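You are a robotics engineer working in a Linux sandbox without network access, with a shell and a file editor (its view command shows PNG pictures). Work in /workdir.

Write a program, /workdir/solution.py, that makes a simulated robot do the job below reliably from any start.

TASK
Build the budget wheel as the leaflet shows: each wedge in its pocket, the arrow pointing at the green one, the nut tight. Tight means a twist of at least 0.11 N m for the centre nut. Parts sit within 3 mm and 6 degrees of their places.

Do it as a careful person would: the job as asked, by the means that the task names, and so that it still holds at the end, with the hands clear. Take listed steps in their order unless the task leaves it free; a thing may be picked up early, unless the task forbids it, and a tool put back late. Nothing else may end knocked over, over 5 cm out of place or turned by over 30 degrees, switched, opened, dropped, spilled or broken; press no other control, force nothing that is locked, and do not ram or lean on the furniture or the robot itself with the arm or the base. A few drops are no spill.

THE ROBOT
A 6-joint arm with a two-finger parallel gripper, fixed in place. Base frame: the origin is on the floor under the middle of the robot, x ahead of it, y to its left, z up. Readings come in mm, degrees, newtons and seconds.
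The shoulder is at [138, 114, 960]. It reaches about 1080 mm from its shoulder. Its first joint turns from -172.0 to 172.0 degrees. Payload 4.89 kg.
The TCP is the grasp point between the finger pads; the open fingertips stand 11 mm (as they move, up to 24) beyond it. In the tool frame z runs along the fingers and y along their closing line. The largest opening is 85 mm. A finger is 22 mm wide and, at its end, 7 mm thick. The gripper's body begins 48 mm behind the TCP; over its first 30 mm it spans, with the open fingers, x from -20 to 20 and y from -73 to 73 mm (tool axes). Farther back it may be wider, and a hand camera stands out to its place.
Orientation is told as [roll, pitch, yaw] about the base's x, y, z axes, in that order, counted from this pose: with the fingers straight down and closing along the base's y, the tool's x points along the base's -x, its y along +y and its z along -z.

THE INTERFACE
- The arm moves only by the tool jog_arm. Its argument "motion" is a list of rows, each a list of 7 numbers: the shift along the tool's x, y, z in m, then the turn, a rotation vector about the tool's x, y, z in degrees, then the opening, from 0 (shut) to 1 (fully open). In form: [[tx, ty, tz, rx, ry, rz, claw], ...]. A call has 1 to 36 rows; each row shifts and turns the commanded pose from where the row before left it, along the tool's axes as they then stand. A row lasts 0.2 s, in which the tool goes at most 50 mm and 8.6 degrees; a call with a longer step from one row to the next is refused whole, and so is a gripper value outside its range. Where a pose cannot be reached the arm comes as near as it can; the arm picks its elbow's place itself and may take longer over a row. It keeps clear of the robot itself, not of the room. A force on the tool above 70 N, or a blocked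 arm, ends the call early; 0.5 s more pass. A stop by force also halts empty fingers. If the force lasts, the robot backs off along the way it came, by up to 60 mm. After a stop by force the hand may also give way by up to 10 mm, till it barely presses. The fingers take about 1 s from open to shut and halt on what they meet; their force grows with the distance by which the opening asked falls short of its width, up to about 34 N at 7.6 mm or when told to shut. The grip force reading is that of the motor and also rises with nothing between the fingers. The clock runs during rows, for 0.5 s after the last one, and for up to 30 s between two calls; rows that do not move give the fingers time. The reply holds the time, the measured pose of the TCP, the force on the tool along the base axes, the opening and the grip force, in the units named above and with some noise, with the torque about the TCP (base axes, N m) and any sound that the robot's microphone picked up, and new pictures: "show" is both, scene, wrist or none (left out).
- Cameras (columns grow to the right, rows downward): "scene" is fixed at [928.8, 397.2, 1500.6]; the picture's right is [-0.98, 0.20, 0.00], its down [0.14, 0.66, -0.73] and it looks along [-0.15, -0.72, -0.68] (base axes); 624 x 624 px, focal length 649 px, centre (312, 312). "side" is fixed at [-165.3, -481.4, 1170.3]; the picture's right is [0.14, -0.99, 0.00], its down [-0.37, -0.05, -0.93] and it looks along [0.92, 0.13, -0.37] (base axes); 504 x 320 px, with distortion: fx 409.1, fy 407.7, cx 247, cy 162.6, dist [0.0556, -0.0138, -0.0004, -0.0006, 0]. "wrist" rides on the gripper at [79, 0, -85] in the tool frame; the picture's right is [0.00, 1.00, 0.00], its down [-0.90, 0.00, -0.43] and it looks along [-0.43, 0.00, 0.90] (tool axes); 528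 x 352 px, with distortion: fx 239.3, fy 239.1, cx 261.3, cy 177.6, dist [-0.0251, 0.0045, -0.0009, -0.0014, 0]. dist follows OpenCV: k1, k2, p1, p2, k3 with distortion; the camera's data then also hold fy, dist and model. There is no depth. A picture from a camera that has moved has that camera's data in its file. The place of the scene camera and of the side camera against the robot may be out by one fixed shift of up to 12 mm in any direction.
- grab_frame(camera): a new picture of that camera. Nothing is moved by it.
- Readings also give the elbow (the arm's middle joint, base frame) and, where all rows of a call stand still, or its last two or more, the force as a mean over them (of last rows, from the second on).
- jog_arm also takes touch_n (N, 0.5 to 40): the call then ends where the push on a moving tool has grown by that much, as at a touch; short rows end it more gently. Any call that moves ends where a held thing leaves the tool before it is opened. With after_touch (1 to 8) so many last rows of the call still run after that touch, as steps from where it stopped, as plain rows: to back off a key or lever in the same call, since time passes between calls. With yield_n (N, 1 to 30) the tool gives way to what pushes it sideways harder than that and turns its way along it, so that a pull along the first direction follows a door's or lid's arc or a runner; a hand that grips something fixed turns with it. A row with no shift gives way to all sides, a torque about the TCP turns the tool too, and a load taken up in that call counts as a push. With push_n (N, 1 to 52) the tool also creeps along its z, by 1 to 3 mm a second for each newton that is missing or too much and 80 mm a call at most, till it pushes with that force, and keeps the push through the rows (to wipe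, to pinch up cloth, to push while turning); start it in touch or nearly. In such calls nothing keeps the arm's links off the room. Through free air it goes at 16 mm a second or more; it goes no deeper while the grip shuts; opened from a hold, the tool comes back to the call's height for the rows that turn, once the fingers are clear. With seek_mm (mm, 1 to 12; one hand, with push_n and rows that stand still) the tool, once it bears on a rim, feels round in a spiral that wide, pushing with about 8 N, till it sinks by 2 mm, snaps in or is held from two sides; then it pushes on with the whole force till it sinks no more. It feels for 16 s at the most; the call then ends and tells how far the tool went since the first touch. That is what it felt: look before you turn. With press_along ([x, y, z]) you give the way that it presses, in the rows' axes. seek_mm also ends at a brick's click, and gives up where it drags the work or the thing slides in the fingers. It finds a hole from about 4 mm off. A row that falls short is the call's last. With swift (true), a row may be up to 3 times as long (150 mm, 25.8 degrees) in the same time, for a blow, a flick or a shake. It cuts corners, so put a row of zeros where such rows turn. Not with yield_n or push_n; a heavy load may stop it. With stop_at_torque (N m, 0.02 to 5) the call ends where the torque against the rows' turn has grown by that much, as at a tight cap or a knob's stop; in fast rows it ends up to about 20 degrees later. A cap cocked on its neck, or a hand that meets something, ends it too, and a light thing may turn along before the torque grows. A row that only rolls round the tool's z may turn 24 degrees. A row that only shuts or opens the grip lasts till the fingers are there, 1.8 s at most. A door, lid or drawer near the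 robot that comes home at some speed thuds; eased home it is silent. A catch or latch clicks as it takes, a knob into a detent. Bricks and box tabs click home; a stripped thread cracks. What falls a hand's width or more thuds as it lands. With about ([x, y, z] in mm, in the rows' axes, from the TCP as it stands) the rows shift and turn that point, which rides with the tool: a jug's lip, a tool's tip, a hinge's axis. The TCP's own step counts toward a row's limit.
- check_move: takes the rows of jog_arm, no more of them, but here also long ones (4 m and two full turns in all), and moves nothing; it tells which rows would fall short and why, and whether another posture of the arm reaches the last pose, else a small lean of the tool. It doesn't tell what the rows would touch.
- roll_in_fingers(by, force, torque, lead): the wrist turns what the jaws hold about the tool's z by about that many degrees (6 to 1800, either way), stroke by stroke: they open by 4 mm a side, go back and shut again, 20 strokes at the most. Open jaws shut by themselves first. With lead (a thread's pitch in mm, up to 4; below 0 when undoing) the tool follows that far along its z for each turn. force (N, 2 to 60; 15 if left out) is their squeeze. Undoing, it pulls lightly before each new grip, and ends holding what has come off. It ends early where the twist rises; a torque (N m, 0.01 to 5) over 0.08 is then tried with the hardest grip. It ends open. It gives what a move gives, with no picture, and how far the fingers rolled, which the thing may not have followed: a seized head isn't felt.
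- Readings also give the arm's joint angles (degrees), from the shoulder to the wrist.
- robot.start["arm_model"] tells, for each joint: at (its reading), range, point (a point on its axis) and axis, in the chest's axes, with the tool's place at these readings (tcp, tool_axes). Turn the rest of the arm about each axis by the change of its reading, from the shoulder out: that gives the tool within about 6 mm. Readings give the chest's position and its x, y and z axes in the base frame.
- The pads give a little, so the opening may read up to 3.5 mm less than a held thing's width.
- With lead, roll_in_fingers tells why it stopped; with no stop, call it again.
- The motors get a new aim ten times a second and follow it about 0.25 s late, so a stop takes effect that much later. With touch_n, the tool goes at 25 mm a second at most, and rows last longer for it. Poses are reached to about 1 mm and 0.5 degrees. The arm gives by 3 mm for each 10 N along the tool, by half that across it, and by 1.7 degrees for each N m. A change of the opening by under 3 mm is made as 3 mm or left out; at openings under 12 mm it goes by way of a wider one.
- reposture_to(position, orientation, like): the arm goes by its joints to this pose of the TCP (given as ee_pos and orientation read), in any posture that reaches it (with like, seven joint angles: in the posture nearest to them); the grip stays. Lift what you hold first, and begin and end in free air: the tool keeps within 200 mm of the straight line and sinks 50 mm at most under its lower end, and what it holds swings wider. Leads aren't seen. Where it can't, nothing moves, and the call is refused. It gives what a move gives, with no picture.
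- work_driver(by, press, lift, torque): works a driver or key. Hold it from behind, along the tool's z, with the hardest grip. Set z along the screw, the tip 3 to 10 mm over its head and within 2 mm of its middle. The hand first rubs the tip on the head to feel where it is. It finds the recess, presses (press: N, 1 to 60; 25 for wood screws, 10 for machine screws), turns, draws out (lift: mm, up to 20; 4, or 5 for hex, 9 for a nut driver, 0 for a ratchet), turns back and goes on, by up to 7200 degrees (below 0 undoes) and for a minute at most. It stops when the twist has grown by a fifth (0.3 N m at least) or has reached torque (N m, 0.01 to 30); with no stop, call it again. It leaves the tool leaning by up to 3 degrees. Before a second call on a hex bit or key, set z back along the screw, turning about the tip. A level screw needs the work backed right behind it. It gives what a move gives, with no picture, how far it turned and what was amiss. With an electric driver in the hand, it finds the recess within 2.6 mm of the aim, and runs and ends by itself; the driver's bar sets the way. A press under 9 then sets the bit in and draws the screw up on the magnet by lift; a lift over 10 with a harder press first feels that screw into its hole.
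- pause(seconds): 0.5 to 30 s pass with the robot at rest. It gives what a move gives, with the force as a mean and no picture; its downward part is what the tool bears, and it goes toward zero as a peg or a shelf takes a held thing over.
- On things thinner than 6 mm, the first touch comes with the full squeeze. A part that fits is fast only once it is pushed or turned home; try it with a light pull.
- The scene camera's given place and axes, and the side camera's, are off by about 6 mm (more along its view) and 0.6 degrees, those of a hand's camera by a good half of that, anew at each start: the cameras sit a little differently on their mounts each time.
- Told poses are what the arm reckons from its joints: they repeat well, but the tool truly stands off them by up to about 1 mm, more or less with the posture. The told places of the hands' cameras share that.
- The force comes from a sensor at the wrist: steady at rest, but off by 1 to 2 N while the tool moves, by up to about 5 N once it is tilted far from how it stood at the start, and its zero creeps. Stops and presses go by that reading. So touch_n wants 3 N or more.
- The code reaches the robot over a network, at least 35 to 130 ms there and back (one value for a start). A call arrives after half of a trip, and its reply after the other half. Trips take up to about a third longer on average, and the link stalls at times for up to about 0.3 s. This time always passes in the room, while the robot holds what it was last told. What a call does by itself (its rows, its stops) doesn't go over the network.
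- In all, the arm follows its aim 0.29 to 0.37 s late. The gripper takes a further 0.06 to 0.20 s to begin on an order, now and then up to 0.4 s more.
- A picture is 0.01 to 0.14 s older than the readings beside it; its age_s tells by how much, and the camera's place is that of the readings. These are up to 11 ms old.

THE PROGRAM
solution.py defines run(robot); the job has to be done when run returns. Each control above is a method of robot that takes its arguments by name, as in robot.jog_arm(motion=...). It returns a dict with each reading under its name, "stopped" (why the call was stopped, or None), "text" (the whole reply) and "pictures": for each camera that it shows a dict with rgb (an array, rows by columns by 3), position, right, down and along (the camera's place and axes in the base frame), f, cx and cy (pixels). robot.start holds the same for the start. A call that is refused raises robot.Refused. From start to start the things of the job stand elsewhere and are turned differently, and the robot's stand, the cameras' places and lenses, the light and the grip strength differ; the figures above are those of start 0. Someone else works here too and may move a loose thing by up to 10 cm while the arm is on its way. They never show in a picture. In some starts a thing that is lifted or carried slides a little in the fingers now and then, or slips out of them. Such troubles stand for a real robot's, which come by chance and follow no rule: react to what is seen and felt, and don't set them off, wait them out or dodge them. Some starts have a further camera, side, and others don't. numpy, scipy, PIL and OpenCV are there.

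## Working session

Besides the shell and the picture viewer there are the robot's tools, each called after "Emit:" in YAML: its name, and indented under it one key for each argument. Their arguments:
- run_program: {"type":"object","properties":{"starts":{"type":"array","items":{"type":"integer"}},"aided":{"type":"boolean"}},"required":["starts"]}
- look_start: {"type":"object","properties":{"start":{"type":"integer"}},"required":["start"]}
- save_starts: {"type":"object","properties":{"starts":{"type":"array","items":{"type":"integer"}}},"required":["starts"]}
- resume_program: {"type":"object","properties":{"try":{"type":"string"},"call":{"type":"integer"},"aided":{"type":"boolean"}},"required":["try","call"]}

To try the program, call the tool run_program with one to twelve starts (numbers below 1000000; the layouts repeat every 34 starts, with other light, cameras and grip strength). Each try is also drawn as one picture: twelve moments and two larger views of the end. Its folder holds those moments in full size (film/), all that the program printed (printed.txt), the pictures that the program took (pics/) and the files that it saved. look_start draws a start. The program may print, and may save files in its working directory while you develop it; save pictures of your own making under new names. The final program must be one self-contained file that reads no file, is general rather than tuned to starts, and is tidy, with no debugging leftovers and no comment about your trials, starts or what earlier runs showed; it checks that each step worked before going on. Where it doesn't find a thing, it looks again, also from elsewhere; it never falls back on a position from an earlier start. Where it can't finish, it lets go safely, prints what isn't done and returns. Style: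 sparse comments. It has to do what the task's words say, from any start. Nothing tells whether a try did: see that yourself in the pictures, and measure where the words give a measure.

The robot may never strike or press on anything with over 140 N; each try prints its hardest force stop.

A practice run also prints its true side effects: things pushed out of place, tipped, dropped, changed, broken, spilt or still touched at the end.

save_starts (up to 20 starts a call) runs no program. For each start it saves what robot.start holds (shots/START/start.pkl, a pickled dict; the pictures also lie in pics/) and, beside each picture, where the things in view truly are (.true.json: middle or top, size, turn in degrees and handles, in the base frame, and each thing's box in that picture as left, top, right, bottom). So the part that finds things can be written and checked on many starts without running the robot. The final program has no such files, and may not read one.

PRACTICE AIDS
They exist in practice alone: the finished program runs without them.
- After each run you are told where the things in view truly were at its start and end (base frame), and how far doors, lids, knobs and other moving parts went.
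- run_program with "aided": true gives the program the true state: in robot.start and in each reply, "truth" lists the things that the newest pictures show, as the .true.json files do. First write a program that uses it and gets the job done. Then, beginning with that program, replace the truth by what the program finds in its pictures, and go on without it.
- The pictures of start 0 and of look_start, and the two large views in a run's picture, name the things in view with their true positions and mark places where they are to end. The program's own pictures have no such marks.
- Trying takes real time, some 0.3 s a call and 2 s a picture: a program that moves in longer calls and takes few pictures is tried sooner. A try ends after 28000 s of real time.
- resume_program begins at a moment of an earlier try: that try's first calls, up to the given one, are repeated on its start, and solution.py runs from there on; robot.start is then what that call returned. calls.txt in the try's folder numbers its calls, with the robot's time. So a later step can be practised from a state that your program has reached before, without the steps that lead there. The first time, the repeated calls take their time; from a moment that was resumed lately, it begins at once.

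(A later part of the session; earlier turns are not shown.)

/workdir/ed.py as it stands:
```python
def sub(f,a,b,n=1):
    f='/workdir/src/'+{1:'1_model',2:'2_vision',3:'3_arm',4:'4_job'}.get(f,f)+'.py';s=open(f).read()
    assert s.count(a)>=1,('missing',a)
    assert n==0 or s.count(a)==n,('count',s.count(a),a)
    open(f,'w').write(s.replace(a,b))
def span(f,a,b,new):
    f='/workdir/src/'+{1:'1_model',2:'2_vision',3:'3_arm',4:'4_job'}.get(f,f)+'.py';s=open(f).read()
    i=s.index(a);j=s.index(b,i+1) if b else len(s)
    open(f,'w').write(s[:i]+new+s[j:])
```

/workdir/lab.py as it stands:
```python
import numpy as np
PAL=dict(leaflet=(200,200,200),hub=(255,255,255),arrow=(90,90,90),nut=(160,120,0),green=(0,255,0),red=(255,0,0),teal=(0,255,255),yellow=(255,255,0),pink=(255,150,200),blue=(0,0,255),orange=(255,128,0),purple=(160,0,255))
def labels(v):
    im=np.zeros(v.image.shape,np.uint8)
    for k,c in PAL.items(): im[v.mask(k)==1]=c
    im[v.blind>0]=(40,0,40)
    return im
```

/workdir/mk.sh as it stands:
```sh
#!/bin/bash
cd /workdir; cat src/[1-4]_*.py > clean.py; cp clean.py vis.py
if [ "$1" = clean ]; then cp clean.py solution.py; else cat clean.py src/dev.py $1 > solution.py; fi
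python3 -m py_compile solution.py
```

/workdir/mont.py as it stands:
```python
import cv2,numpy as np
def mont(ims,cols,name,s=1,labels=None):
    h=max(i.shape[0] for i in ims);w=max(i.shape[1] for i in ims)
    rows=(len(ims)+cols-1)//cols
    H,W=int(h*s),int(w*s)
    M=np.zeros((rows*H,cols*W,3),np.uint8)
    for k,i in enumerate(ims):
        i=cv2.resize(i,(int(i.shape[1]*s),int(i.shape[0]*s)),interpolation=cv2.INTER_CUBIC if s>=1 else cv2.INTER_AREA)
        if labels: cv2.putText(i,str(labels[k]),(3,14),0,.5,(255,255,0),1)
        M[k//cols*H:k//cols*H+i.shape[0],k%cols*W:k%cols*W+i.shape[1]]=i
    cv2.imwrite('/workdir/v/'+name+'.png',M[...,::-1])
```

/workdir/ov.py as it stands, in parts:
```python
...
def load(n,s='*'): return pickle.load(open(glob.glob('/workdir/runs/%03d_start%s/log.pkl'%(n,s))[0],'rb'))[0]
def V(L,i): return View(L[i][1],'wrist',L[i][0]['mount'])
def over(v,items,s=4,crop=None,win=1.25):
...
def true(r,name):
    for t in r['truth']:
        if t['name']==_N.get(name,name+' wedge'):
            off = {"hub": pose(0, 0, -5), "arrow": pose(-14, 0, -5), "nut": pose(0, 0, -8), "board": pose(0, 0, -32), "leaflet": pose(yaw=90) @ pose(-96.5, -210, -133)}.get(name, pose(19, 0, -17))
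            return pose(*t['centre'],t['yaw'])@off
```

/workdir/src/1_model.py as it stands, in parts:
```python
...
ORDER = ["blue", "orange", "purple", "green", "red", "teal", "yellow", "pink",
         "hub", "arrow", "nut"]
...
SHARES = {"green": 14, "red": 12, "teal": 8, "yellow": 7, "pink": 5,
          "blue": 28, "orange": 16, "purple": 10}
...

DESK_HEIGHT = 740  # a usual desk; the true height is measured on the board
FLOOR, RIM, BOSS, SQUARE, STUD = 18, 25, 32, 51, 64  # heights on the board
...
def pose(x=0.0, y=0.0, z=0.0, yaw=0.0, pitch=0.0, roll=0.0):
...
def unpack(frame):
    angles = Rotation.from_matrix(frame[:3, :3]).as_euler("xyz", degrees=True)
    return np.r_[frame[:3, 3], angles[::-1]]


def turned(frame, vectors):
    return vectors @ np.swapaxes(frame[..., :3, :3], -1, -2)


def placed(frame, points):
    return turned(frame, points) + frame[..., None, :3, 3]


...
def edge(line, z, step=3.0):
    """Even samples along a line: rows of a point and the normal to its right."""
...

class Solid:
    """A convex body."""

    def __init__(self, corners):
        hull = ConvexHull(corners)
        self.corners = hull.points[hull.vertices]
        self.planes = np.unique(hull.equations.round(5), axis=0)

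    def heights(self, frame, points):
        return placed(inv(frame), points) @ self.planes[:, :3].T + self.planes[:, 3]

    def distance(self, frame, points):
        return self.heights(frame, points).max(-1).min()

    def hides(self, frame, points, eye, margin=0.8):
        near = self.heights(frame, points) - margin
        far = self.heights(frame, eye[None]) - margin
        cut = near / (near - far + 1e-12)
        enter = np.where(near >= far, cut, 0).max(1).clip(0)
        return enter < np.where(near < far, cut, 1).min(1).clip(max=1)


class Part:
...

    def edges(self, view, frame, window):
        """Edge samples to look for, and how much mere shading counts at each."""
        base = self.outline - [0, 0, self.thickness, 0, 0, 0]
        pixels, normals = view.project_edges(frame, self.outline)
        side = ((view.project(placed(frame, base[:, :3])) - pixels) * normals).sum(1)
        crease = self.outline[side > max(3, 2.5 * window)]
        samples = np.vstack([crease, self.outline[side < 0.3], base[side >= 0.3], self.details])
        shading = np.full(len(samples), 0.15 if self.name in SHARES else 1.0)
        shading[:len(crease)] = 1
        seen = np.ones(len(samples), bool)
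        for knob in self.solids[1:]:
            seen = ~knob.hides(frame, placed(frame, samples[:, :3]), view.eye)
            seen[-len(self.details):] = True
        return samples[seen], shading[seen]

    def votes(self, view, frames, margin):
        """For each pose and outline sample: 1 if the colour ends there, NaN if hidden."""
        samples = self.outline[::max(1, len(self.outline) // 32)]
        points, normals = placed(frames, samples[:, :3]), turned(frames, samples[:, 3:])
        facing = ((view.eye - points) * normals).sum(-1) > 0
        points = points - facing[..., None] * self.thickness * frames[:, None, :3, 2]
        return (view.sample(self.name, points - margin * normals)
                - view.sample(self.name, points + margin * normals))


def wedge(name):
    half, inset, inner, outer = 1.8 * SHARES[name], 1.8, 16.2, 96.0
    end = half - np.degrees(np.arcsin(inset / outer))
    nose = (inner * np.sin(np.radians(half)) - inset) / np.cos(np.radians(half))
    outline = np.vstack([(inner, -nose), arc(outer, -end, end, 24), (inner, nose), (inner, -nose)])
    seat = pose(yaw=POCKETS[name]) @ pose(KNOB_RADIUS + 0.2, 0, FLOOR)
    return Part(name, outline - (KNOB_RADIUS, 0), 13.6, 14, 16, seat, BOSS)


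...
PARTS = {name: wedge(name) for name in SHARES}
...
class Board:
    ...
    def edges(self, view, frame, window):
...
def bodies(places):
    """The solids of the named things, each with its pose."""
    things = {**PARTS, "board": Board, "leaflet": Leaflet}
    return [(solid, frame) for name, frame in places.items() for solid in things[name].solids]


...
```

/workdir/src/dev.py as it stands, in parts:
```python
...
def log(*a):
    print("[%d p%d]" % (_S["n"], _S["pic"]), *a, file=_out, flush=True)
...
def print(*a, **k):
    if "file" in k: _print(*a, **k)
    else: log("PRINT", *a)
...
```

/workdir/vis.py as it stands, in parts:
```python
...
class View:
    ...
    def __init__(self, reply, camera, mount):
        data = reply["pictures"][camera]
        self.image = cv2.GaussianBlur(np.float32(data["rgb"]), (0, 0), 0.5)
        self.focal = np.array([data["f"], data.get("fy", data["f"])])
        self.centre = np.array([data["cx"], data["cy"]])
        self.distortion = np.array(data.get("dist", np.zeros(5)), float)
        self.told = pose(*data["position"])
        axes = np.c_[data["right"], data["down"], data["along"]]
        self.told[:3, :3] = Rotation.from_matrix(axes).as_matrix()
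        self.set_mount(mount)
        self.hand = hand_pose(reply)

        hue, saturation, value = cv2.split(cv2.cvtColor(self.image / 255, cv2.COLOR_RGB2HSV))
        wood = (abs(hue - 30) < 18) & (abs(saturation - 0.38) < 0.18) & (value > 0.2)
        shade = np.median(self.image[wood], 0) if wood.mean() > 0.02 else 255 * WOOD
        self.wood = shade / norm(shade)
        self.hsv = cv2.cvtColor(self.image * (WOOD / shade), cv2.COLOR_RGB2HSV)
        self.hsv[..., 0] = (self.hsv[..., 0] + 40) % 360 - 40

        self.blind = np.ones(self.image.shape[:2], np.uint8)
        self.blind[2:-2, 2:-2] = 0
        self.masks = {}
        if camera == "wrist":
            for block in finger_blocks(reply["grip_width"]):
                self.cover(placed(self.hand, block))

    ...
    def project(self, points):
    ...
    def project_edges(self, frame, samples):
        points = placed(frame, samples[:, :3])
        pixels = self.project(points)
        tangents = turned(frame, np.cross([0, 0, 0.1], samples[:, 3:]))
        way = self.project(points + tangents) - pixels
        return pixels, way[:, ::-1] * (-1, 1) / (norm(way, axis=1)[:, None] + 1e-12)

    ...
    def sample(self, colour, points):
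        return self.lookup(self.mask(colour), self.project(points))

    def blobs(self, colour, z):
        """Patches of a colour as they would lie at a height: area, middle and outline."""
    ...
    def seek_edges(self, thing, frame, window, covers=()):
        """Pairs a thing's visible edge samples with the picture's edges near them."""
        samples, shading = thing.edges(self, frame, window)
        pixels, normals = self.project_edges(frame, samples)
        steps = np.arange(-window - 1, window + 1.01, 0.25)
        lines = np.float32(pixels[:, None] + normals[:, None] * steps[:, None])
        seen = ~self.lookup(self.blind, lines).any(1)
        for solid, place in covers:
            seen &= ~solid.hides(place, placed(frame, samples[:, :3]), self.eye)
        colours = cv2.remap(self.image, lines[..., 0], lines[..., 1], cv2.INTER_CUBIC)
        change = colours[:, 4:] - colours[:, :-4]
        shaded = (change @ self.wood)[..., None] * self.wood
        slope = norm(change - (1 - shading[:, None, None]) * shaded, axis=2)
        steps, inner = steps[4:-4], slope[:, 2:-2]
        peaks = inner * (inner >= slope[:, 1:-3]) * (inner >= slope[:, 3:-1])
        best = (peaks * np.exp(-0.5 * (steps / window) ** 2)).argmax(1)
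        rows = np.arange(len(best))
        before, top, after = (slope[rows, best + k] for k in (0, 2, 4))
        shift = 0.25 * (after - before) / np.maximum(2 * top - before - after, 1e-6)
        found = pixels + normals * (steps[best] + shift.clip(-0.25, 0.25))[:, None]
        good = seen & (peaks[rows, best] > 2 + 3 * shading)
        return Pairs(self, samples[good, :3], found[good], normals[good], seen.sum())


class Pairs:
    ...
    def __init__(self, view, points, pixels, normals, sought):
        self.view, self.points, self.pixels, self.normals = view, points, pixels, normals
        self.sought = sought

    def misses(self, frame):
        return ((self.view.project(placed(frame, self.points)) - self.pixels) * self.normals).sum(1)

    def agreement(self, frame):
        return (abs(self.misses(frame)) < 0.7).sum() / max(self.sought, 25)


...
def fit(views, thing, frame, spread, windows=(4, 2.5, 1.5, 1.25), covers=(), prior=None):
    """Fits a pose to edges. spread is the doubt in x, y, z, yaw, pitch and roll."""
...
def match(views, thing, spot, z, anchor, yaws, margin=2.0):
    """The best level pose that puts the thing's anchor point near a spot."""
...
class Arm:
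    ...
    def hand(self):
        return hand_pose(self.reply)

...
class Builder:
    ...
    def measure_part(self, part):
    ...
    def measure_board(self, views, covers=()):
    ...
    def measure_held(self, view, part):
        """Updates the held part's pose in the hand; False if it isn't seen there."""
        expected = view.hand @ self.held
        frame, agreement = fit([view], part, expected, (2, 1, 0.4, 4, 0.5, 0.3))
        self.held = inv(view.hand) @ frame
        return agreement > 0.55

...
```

View /workdir/v/a.png

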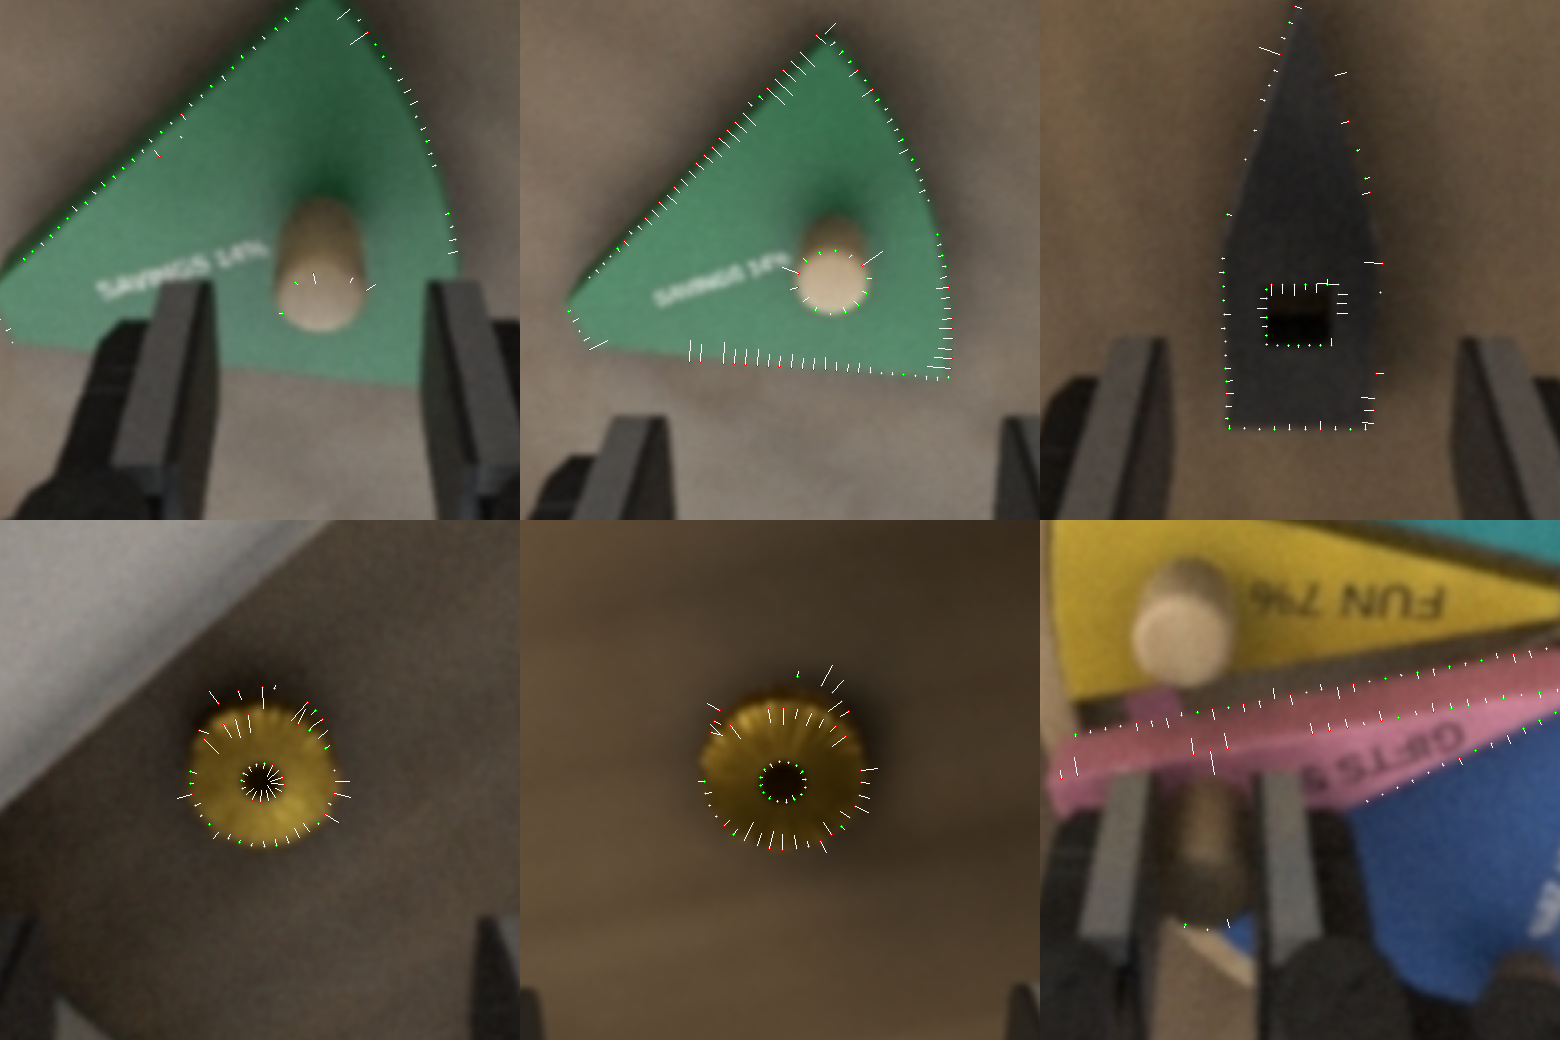

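```bash
cd /workdir && cat > bench.py <<'EOF'
import sys,vis
from ov import *
import collections
def runs(pats):
    for p in pats:
        for f in sorted(glob.glob('/workdir/runs/%s/log.pkl'%p)): yield f.split('/')[-2],pickle.load(open(f,'rb'))[0]
def builder(L,i):
    class R: start=pickle.load(open('/workdir/shots/0/start.pkl','rb'))
    b=Builder(R); st=L[i][0]
    b.mount,b.table,b.places,b.held=st['mount'],st['table'],dict(st['places']),st['held']
    b.board.parts=dict(st['parts']); b.footprints=st.get('footprints',[]); b.arm.reply=L[i][1]; b.look=lambda *a: V(L,i)
    return b
Q=[0];_f=vis.fit
def fit2(*a,**k):
    r=_f(*a,**k);Q[0]=r[1];return r
vis.fit=fit2
if __name__=='__main__':
  if len(sys.argv)>2: exec(sys.argv[2])
  S=collections.defaultdict(list)
  for name,L in runs(sys.argv[1].split(',')):
    for i,(st,r) in enumerate(L):
        if not st['ctx'] or 'wrist' not in r['pictures']: continue
        c,_,n=st['ctx'][-1].partition(':'); k=n if n in('hub','arrow','nut','pink') else 'wedge'
        if c=='approach' and n in st['places'] and true(r,n) is not None:
            b=builder(L,i); ok=b.measure_part(PARTS[n]); e=unpack(inv(true(r,n))@b.places[n])
            if PARTS[n].round: e[3]=0
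            S['part',k].append(np.r_[e[:4],Q[0]])
            if not ok or norm(e[:2])>2: print(name,i,'part',n,ok,e[:4],round(Q[0],2))
        if c=='insert' and true(r,n) is not None:
            b=builder(L,i); v=V(L,i); ok=b.measure_held(v,PARTS[n]); e=unpack(inv(true(r,n))@v.hand@b.held); h=unpack(b.held)
            if PARTS[n].round: e[3]=0
            S['held',k].append(np.r_[e[:4],h[1],h[4:],Q[0]])
            if not ok or norm(e[:2])>1.8: print(name,i,'held',n,ok,e[:4],h,round(Q[0],2))
            ok=b.measure_board([v],bodies({n:v.hand@b.held})); e=unpack(inv(true(r,'board'))@b.places['board'])
            S['board',''].append(np.r_[e[:4],Q[0]])
            if not ok or norm(e[:2])>1.5: print(name,i,'board',n,ok,e[:4],round(Q[0],2))
  for k in sorted(S):
    a=np.array(S[k]); print(k,len(a),np.sqrt((a[:,:-1]**2).mean(0)),'q',a[:,-1].mean().round(3),a[:,-1].min().round(2))
EOF
export OMP_NUM_THREADS=1; time python3 bench.py '013*' | tail -12
cat > /tmp/e.py <<'EOF'
from ed import *
span(1,'''    def edges(self, view, frame, window):
        """Edge samples to look for''','def wedge(name)','''    def edges(self, view, frame):
        """Edge samples: point, normal, how much mere shading counts, pixels to the next edge."""
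        base = self.outline - [0, 0, self.thickness, 0, 0, 0]
        pixels, normals = view.project_edges(frame, self.outline)
        side = ((view.project(placed(frame, base[:, :3])) - pixels) * normals).sum(1)
        shown, shading = side > 0.3, 0.15 if self.name in SHARES else 1.0
        samples = np.vstack([
            np.c_[self.outline, np.where(side > 3, 1, shading), np.where(shown, side, np.inf)],
            np.c_[base, np.full(len(base), shading), -side][shown]])
        for knob in self.solids[1:]:
            samples = samples[~knob.hides(frame, placed(frame, samples[:, :3]), view.eye)]
        return np.vstack([samples, lone(self.details, shading)])

    def votes(self, view, frames, margin):
        """For each pose and outline sample: 1 if the colour ends there, NaN if hidden."""
        samples = self.outline[::max(1, len(self.outline) // 32)]
        top, normals = placed(frames, samples[:, :3]), turned(frames, samples[:, 3:])
        facing = ((view.eye - top) * normals).sum(-1) > 0
        rim = top - facing[..., None] * self.thickness * frames[:, None, :3, 2]
        return (view.sample(self.name, top - margin * normals)
                - view.sample(self.name, rim + margin * normals))


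''')
sub(1,'class Solid:','''def lone(samples, shading=1.0):
    return np.c_[samples, np.tile([shading, np.inf], (len(samples), 1))]


class Solid:''')
span(1,'''    def edges(self, view, frame, window):
        eye''','''    def votes(self, view, frames, margin):
        """For each pose: whether''','''    def edges(self, view, frame):
        eye = placed(inv(frame), view.eye[None])[0]
        covers = [(solid, pose()) for solid in self.solids[1:]] + bodies(self.parts)
        groups = [(lone(self.lines), [])]
        for name, seat in self.parts.items():
            lines = PARTS[name].edges(view, frame @ seat)
            lines = np.c_[placed(seat, lines[:, :3]), turned(seat, lines[:, 3:6]), lines[:, 6:]]
            groups.append((lines[lines[:, 2] > RIM][::3], PARTS[name].solids))
        seen = []
        for samples, own in groups:
            for solid, place in covers:
                if solid not in own:
                    samples = samples[~solid.hides(place, samples[:, :3], eye)]
            seen.append(samples)
        return np.vstack(seen)

''')
sub(2,'samples[:, 3:]))','samples[:, 3:6]))')
sub(2,'''        samples, shading = thing.edges(self, frame, window)
''','''        samples = thing.edges(self, frame)
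        shading, neighbour = samples[:, 6:].T
''')
sub(2,'''        change = colours[:, 4:] - colours[:, :-4]
''','''        level = colours.mean((1, 2), keepdims=True) + 1
        light = (colours.clip(0) / level) ** GAMMA * level / GAMMA
        change = light[:, 4:] - light[:, :-4]
''')
sub(2,'self.wood = shade / norm(shade)','self.wood = shade ** GAMMA / norm(shade ** GAMMA)')
sub(2,'''(inner >= slope[:, 3:-1])
''','''(inner >= slope[:, 3:-1])
        peaks *= steps / neighbour[:, None] < 0.5
''')
sub(2,'normals[good], seen.sum())','normals[good], samples[seen])')
sub(2,'        self.sought = sought\n','        self.sought = len(np.unique(sought[:, :2], axis=0))\n')
sub(2,'''        return (abs(self.misses(frame)) < 0.7).sum() / max(self.sought, 25)''','''        """The share of the outline that was met, at its upper or its lower edge."""
        met = self.points[abs(self.misses(frame)) < 0.7, :2]
        return len(np.unique(met, axis=0)) / max(self.sought, 25)''')
sub(1,'DESK_HEIGHT =','GAMMA = 2.2\nDESK_HEIGHT =')
EOF
PYTHONPATH=/workdir python3 /tmp/e.py && ./mk.sh; (python3 bench.py '013*' 'vis.GAMMA=1.0' > /tmp/o1 &  python3 bench.py '013*' 'vis.GAMMA=2.2' > /tmp/o2; wait); cat /tmp/o1 /tmp/o2
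```

```text
013_start2 23 held blue True [-1.09  2.19 -2.51 -0.76] [   0.77    1.01  -41.32 -100.16   -0.91    0.04] 0.56
013_start2 24 held blue False [-2.3   2.35 -3.05 -0.81] [  1.19   1.74 -42.18 -99.81  -1.89  -0.19] 0.52
013_start8 65 held pink True [-2.04  0.34 -0.49  0.4 ] [ -0.24   1.05 -41.08 -70.1    0.15   0.18] 0.72
013_start8 67 held pink True [-2.35 -0.76 -0.5  -0.61] [ -0.71   1.42 -41.   -70.51   0.16   0.57] 0.82
013_start8 68 held pink True [-1.49 -1.24 -0.49 -0.52] [ -0.5    1.08 -41.   -70.02   0.09   0.8 ] 0.81
013_start8 70 held pink True [-1.82 -0.09 -0.56  0.37] [  0.07   1.32 -40.86 -69.33   0.05   1.14] 0.8
('board', '') 110 [0.52 0.41 0.83 0.28] q 0.883 0.74
('held', 'arrow') 8 [1.1  0.48 0.6  0.47 0.3  0.23 0.09] q 0.747 0.63
('held', 'hub') 8 [0.35 0.5  0.91 0.   0.32 0.18 0.18] q 0.98 0.95
('held', 'nut') 4 [0.49 0.43 0.49 0.   0.41 0.34 0.17] q 0.765 0.68
('held', 'pink') 14 [1.27 0.65 0.71 0.36 0.82 0.31 0.55] q 0.834 0.72
('held', 'wedge') 76 [0.58 0.75 1.   0.39 0.44 0.38 0.43] q 0.851 0.49
013_start2 23 held blue True [-1.09  2.14 -2.46 -0.79] [   0.72    1.01  -41.28 -100.19   -0.95    0.11] 0.67
013_start2 24 held blue True [-2.32  2.36 -3.05 -0.78] [  1.2    1.75 -42.18 -99.78  -1.89  -0.17] 0.63
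013_start8 65 held pink True [-2.04  0.34 -0.49  0.4 ] [ -0.24   1.05 -41.08 -70.1    0.15   0.18] 0.86
013_start8 67 held pink True [-2.35 -0.76 -0.5  -0.61] [ -0.71   1.42 -41.   -70.51   0.16   0.57] 0.84
013_start8 68 held pink True [-1.5  -1.22 -0.49 -0.47] [ -0.49   1.1  -41.   -69.97   0.08   0.8 ] 0.82
013_start8 70 held pink True [-1.82 -0.09 -0.56  0.37] [  0.07   1.32 -40.86 -69.33   0.05   1.14] 0.86
013_start8 99 held arrow True [ 1.85 -0.08 -0.13 -0.93] [ -0.89  -0.23 -26.93 178.87  -0.07  -0.12] 0.85
('board', '') 110 [0.52 0.41 0.84 0.28] q 0.881 0.73
('held', 'arrow') 8 [1.07 0.38 0.6  0.52 0.21 0.25 0.07] q 0.827 0.76
('held', 'hub') 8 [0.37 0.47 0.92 0.   0.32 0.14 0.18] q 0.992 0.96
('held', 'nut') 4 [0.5  0.43 0.5  0.   0.42 0.33 0.16] q 0.906 0.85
('held', 'pink') 14 [1.28 0.65 0.71 0.36 0.82 0.31 0.55] q 0.882 0.82
('held', 'wedge') 76 [0.57 0.67 0.97 0.41 0.44 0.4  0.43] q 0.923 0.63
013_start13 68 held pink True [1.81 0.56 1.51 0.53] [  0.74  -1.33 -41.3  -69.67   0.07   0.15] 0.82
013_start2 23 held blue True [-1.36  2.43 -2.62 -0.57] [  1.05   1.23 -41.44 -99.97  -1.13  -0.05] 0.73
013_start2 24 held blue True [-2.36  2.61 -3.17 -0.87] [  1.45   1.75 -42.3  -99.87  -1.7   -0.15] 0.65
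013_start8 48 board red False [ 0.57  0.05 -0.01  0.29] 0.45
013_start8 78 board pink True [ 1.42 -0.52 -0.39  0.16] 0.76
('board', '') 110 [0.5  0.41 0.79 0.27] q 0.824 0.45
('held', 'arrow') 8 [0.82 0.41 0.54 0.38 0.35 0.26 0.11] q 0.814 0.66
('held', 'hub') 8 [0.43 0.4  0.75 0.   0.33 0.28 0.2 ] q 0.99 0.97
('held', 'nut') 4 [0.4  0.28 0.61 0.   0.4  0.37 0.13] q 0.749 0.67
('held', 'pink') 14 [0.7  0.62 0.68 0.44 0.54 0.2  0.56] q 0.894 0.82
('held', 'wedge') 76 [0.62 0.71 1.01 0.42 0.51 0.54 0.48] q 0.901 0.65
real	0m10.993s
user	0m10.724s
sys	0m0.279s
/workdir/vis.py:420: RuntimeWarning: invalid value encountered in power
  light = (colours.clip(0) / level) ** GAMMA * level / GAMMA
```

```bash
cd /workdir && cat > /tmp/e.py <<'EOF'
from ed import *
sub(2,'''        level = colours.mean((1, 2), keepdims=True) + 1
        light = (colours.clip(0) / level) ** GAMMA * level / GAMMA
        change = light[:, 4:] - light[:, :-4]
''','''        change = colours[:, 4:] - colours[:, :-4]
''')
sub(2,'self.wood = shade ** GAMMA / norm(shade ** GAMMA)','self.wood = shade / norm(shade)')
sub(1,'GAMMA = 2.2\nDESK_HEIGHT =','DESK_HEIGHT =')
EOF
PYTHONPATH=/workdir python3 /tmp/e.py && ./mk.sh; sed -i "s/c=='approach'/c=='measure_part'/" bench.py; sed -n 3,32p runs/013_start2/out.txt | tr -s ' ' | cut -c1-140; python3 -c "
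from ov import *
ims=[]
L=load(13,2)
for i in (15,23,24):
  v=V(L,i); f=v.hand@L[i][0]['held']
  f2,q=fit([v],PARTS['blue'],f,(4,.3,3,8,6,1),(8,5,3,2,1.5,1.25)); print(unpack(inv(v.hand)@f2),unpack(inv(true(L[i][1],'blue'))@f2),q, L[i][1]['grip_width'])
  ims.append(over(v,[(PARTS['blue'],f2)],2,(260,260)))
mont(ims,3,'a',1)
"
```

```text
[29 p13] measure_part blue True 0.99 [ 504.77 -695.27 739.14 96.15 -0. -0. ] vs true [-0. 1.3 -0.9 0.2] tilt 0
[31 p14] measure_part blue True 0.95 [ 504.88 -694.99 739.04 96.21 -0.01 0.01] vs true [ 0.2 1.1 -1. 0.2] tilt 0
[34 p14] pick blue [ 0.47 0. -40.75 100.11 0.05 -0.29] 13.7 26.7 t 59.1
[36 p15] measure_held False 0.49 [ 2.58 -0.01 -40.39 99.9 0.39 -0.33] vs true [-0.1 -1.7 3.4 -0.1] tilt 0
[36 p15] TROUBLE ['fit_part:blue', 'insert:blue'] it is not where it was gripped
[50 p20] measure_part blue True 0.87 [ 658.03 -501.06 738.3 139.19 -0. -0. ] vs true [ 0.1 0.5 -1.7 -0.8] tilt 0
[52 p21] measure_part blue True 0.67 [ 658.07 -502.04 737.88 138.98 -0.01 -0. ] vs true [-0.5 1.2 -2.1 -1. ] tilt 0
[56 p21] pick blue [ -0.26 0. -41.12 -100.02 0.07 -0.12] 13.7 26.9 t 99.4
[58 p22] measure_held True 0.61 [ 0.74 1. -41.2 -100.2 -0.63 0.02] vs true [-1.5 2.5 -1.8 -0.3] tilt 0
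[58 p22] measure_board True 0.91 [ 616.84 -349.36 738.88 -50.81]
[61 p23] measure_held True 0.56 [ 0.77 1.01 -41.32 -100.16 -0.91 0.04] vs true [-1.1 2.2 -2.5 -0.8] tilt 1
[61 p23] measure_board True 0.95 [ 617.02 -349.22 739.02 -50.92]
[64 p23] rise 16.97 [-0.09 0.19 16.97 -0.04 -0. 0.05] [0.4, -0.6, -1.0]
[65 p23] rise 5.68 [-0.66 0.29 5.68 -0.14 0.1 0.03] [1.3, -1.6, 0.4]
[68 p24] measure_held False 0.52 [ 1.19 1.74 -42.18 -99.81 -1.89 -0.19] vs true [-2.3 2.4 -3.1 -0.8] tilt 2
[68 p24] TROUBLE ['fit_part:blue', 'insert:blue'] it is not where it was gripped
[84 p29] measure_part blue True 0.98 [ 458.76 -472.04 739.27 155.13 -0. 0. ] vs true [-0. 0.1 -0.7 0.1] tilt 0
[86 p30] measure_part blue True 0.91 [ 458.61 -472.06 738.67 155.07 -0.01 0. ] vs true [ 0.1 0.1 -1.3 0.1] tilt 0
[89 p30] pick blue [ 0.03 0. -40.73 -100.03 -0.01 0. ] 14.0 27.0 t 157.8
[91 p31] measure_held True 0.85 [ 0.12 0.11 -40.45 -100.23 -0.51 0.07] vs true [-0.5 0.9 -0.8 0.1] tilt 0
[91 p31] measure_board True 0.94 [ 669.57 -395.95 738.63 -43.3 ]
[93 p32] measure_held True 0.94 [ -0.15 -0.18 -40.13 -99.85 -0.23 0.14] vs true [ 0. -0.3 -0.4 0.3] tilt 0
[93 p32] measure_board True 0.9 [ 669.47 -395.94 738.96 -43.37]
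[93 p32] rise 16.49 [ 0.02 -0.1 16.49 -0.08 -0.13 0.12] [-0.1, 0.2, -0.5]
[94 p32] rise 0.19 [ 0.18 -0.22 0.19 -0.08 -0.13 0.12] [0.0, 0.0, 0.4]
[100 p34] measure_board True 0.9 [ 669.45 -395.82 738.71 -43.4 ]
[100 p34] PRINT blue seat [-0.13 0.18 -0.13 -0.19 -0.32 -0.05] 0.95
[102 p35] measure_part orange True 0.95 [ 803.4 -188.44 739.19 48.77 0. 0.01] vs true [-0.6 -0.5 -0.8 -0.2] tilt 0
[104 p36] measure_part orange True 0.93 [ 803.62 -188.48 739.16 48.79 0.01 0.01] vs true [-0.5 -0.7 -0.8 -0.2] tilt 0
[107 p36] pick orange [ 0.16 0. -40.74 69.79 0.02 0.33] 14.0 26.6 t 186.9
[  0.49   0.42 -44.64  99.72  -0.57   0.21] [ 0.73  0.25 -0.84 -0.29 -0.62  0.5 ] 0.9347826086956523 13.7
[   0.73    0.96  -41.2  -100.19   -1.11    0.11] [-1.04  2.16 -2.39 -0.79 -0.56  0.32] 0.6702127659574468 13.7
[   0.76    1.36  -42.5  -100.42   -0.97   -1.2 ] [-1.87  1.98 -3.37 -1.42 -0.15 -1.14] 0.7204301075268817 13.7
```

View /workdir/v/a.png

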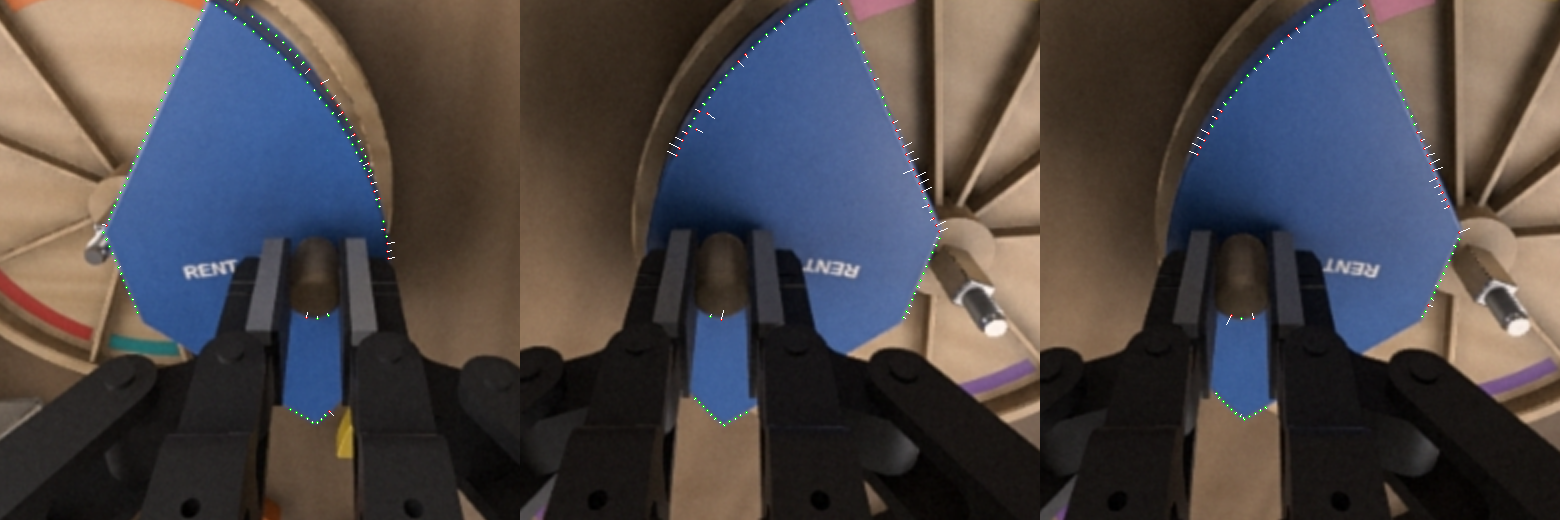

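```bash
cd /workdir && python3 -c "
from ov import *
ims=[]
for s,i in ((4,10),(6,9),(2,10)):
  L=load(13,s); v=V(L,i)
  ims+=[v.image.astype(np.uint8),labels(v)]
mont(ims,2,'a',1.4)
for s in (2,4,6,8,13,21):
  L=load(13,s); ids=[i for i in range(len(L)) if L[i][0]['ctx']==['survey']]; vs=[V(L,i) for i in ids]
  for n in ORDER:
    t=[true(L[i][1],n) for i in ids]; t=[x for x in t if x is not None][-1]; p=PARTS[n]
    sc=match(vs,p,placed(t,p.middle[None])[0],L[ids[0]][0]['table'],p.middle,np.arange(0,360,10))[0]
    ar=[[round(a/p.area,1) for a,c,_ in v.blobs(n,747) if norm(c-placed(t,p.middle[None])[0,:2])<25] for v in vs]
    if sc<.8 or not sum(ar,[]): print(s,n,round(sc,2),ar)
"
```

```text
2 orange 0.68 [[], [], [1.2], [1.2], [1.2]]
2 nut 0.58 [[1.9], [1.8], [1.8], [1.6], [1.9]]
4 orange 0.54 [[], [], [1.3], [1.3], [1.4]]
4 yellow 0.72 [[], [], [1.3], [1.2], [1.1]]
4 arrow 0.75 [[0.8], [0.9], [0.8], [0.9], []]
4 nut 0.75 [[1.6], [1.5], [1.7], [1.5], [1.8]]
6 orange 0.62 [[], [], [1.3], [1.2], [1.2]]
6 arrow 0.73 [[0.7], [0.8], [0.8], [1.0], []]
8 yellow 0.74 [[], [], [1.3], [], [1.2]]
8 pink 0.8 [[0.8], [], [0.8], [], []]
8 arrow 0.77 [[0.7], [0.8], [0.8], [0.9], []]
13 orange 0.63 [[], [], [1.3], [1.2], [1.2]]
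13 yellow 0.76 [[], [], [], [], [1.2]]
13 arrow 0.76 [[0.8], [0.8], [0.8], [0.9], []]
21 yellow 0.78 [[], [], [1.2], [1.2], [1.2]]
21 pink 0.78 [[1.1], [], [0.9], [], []]
```

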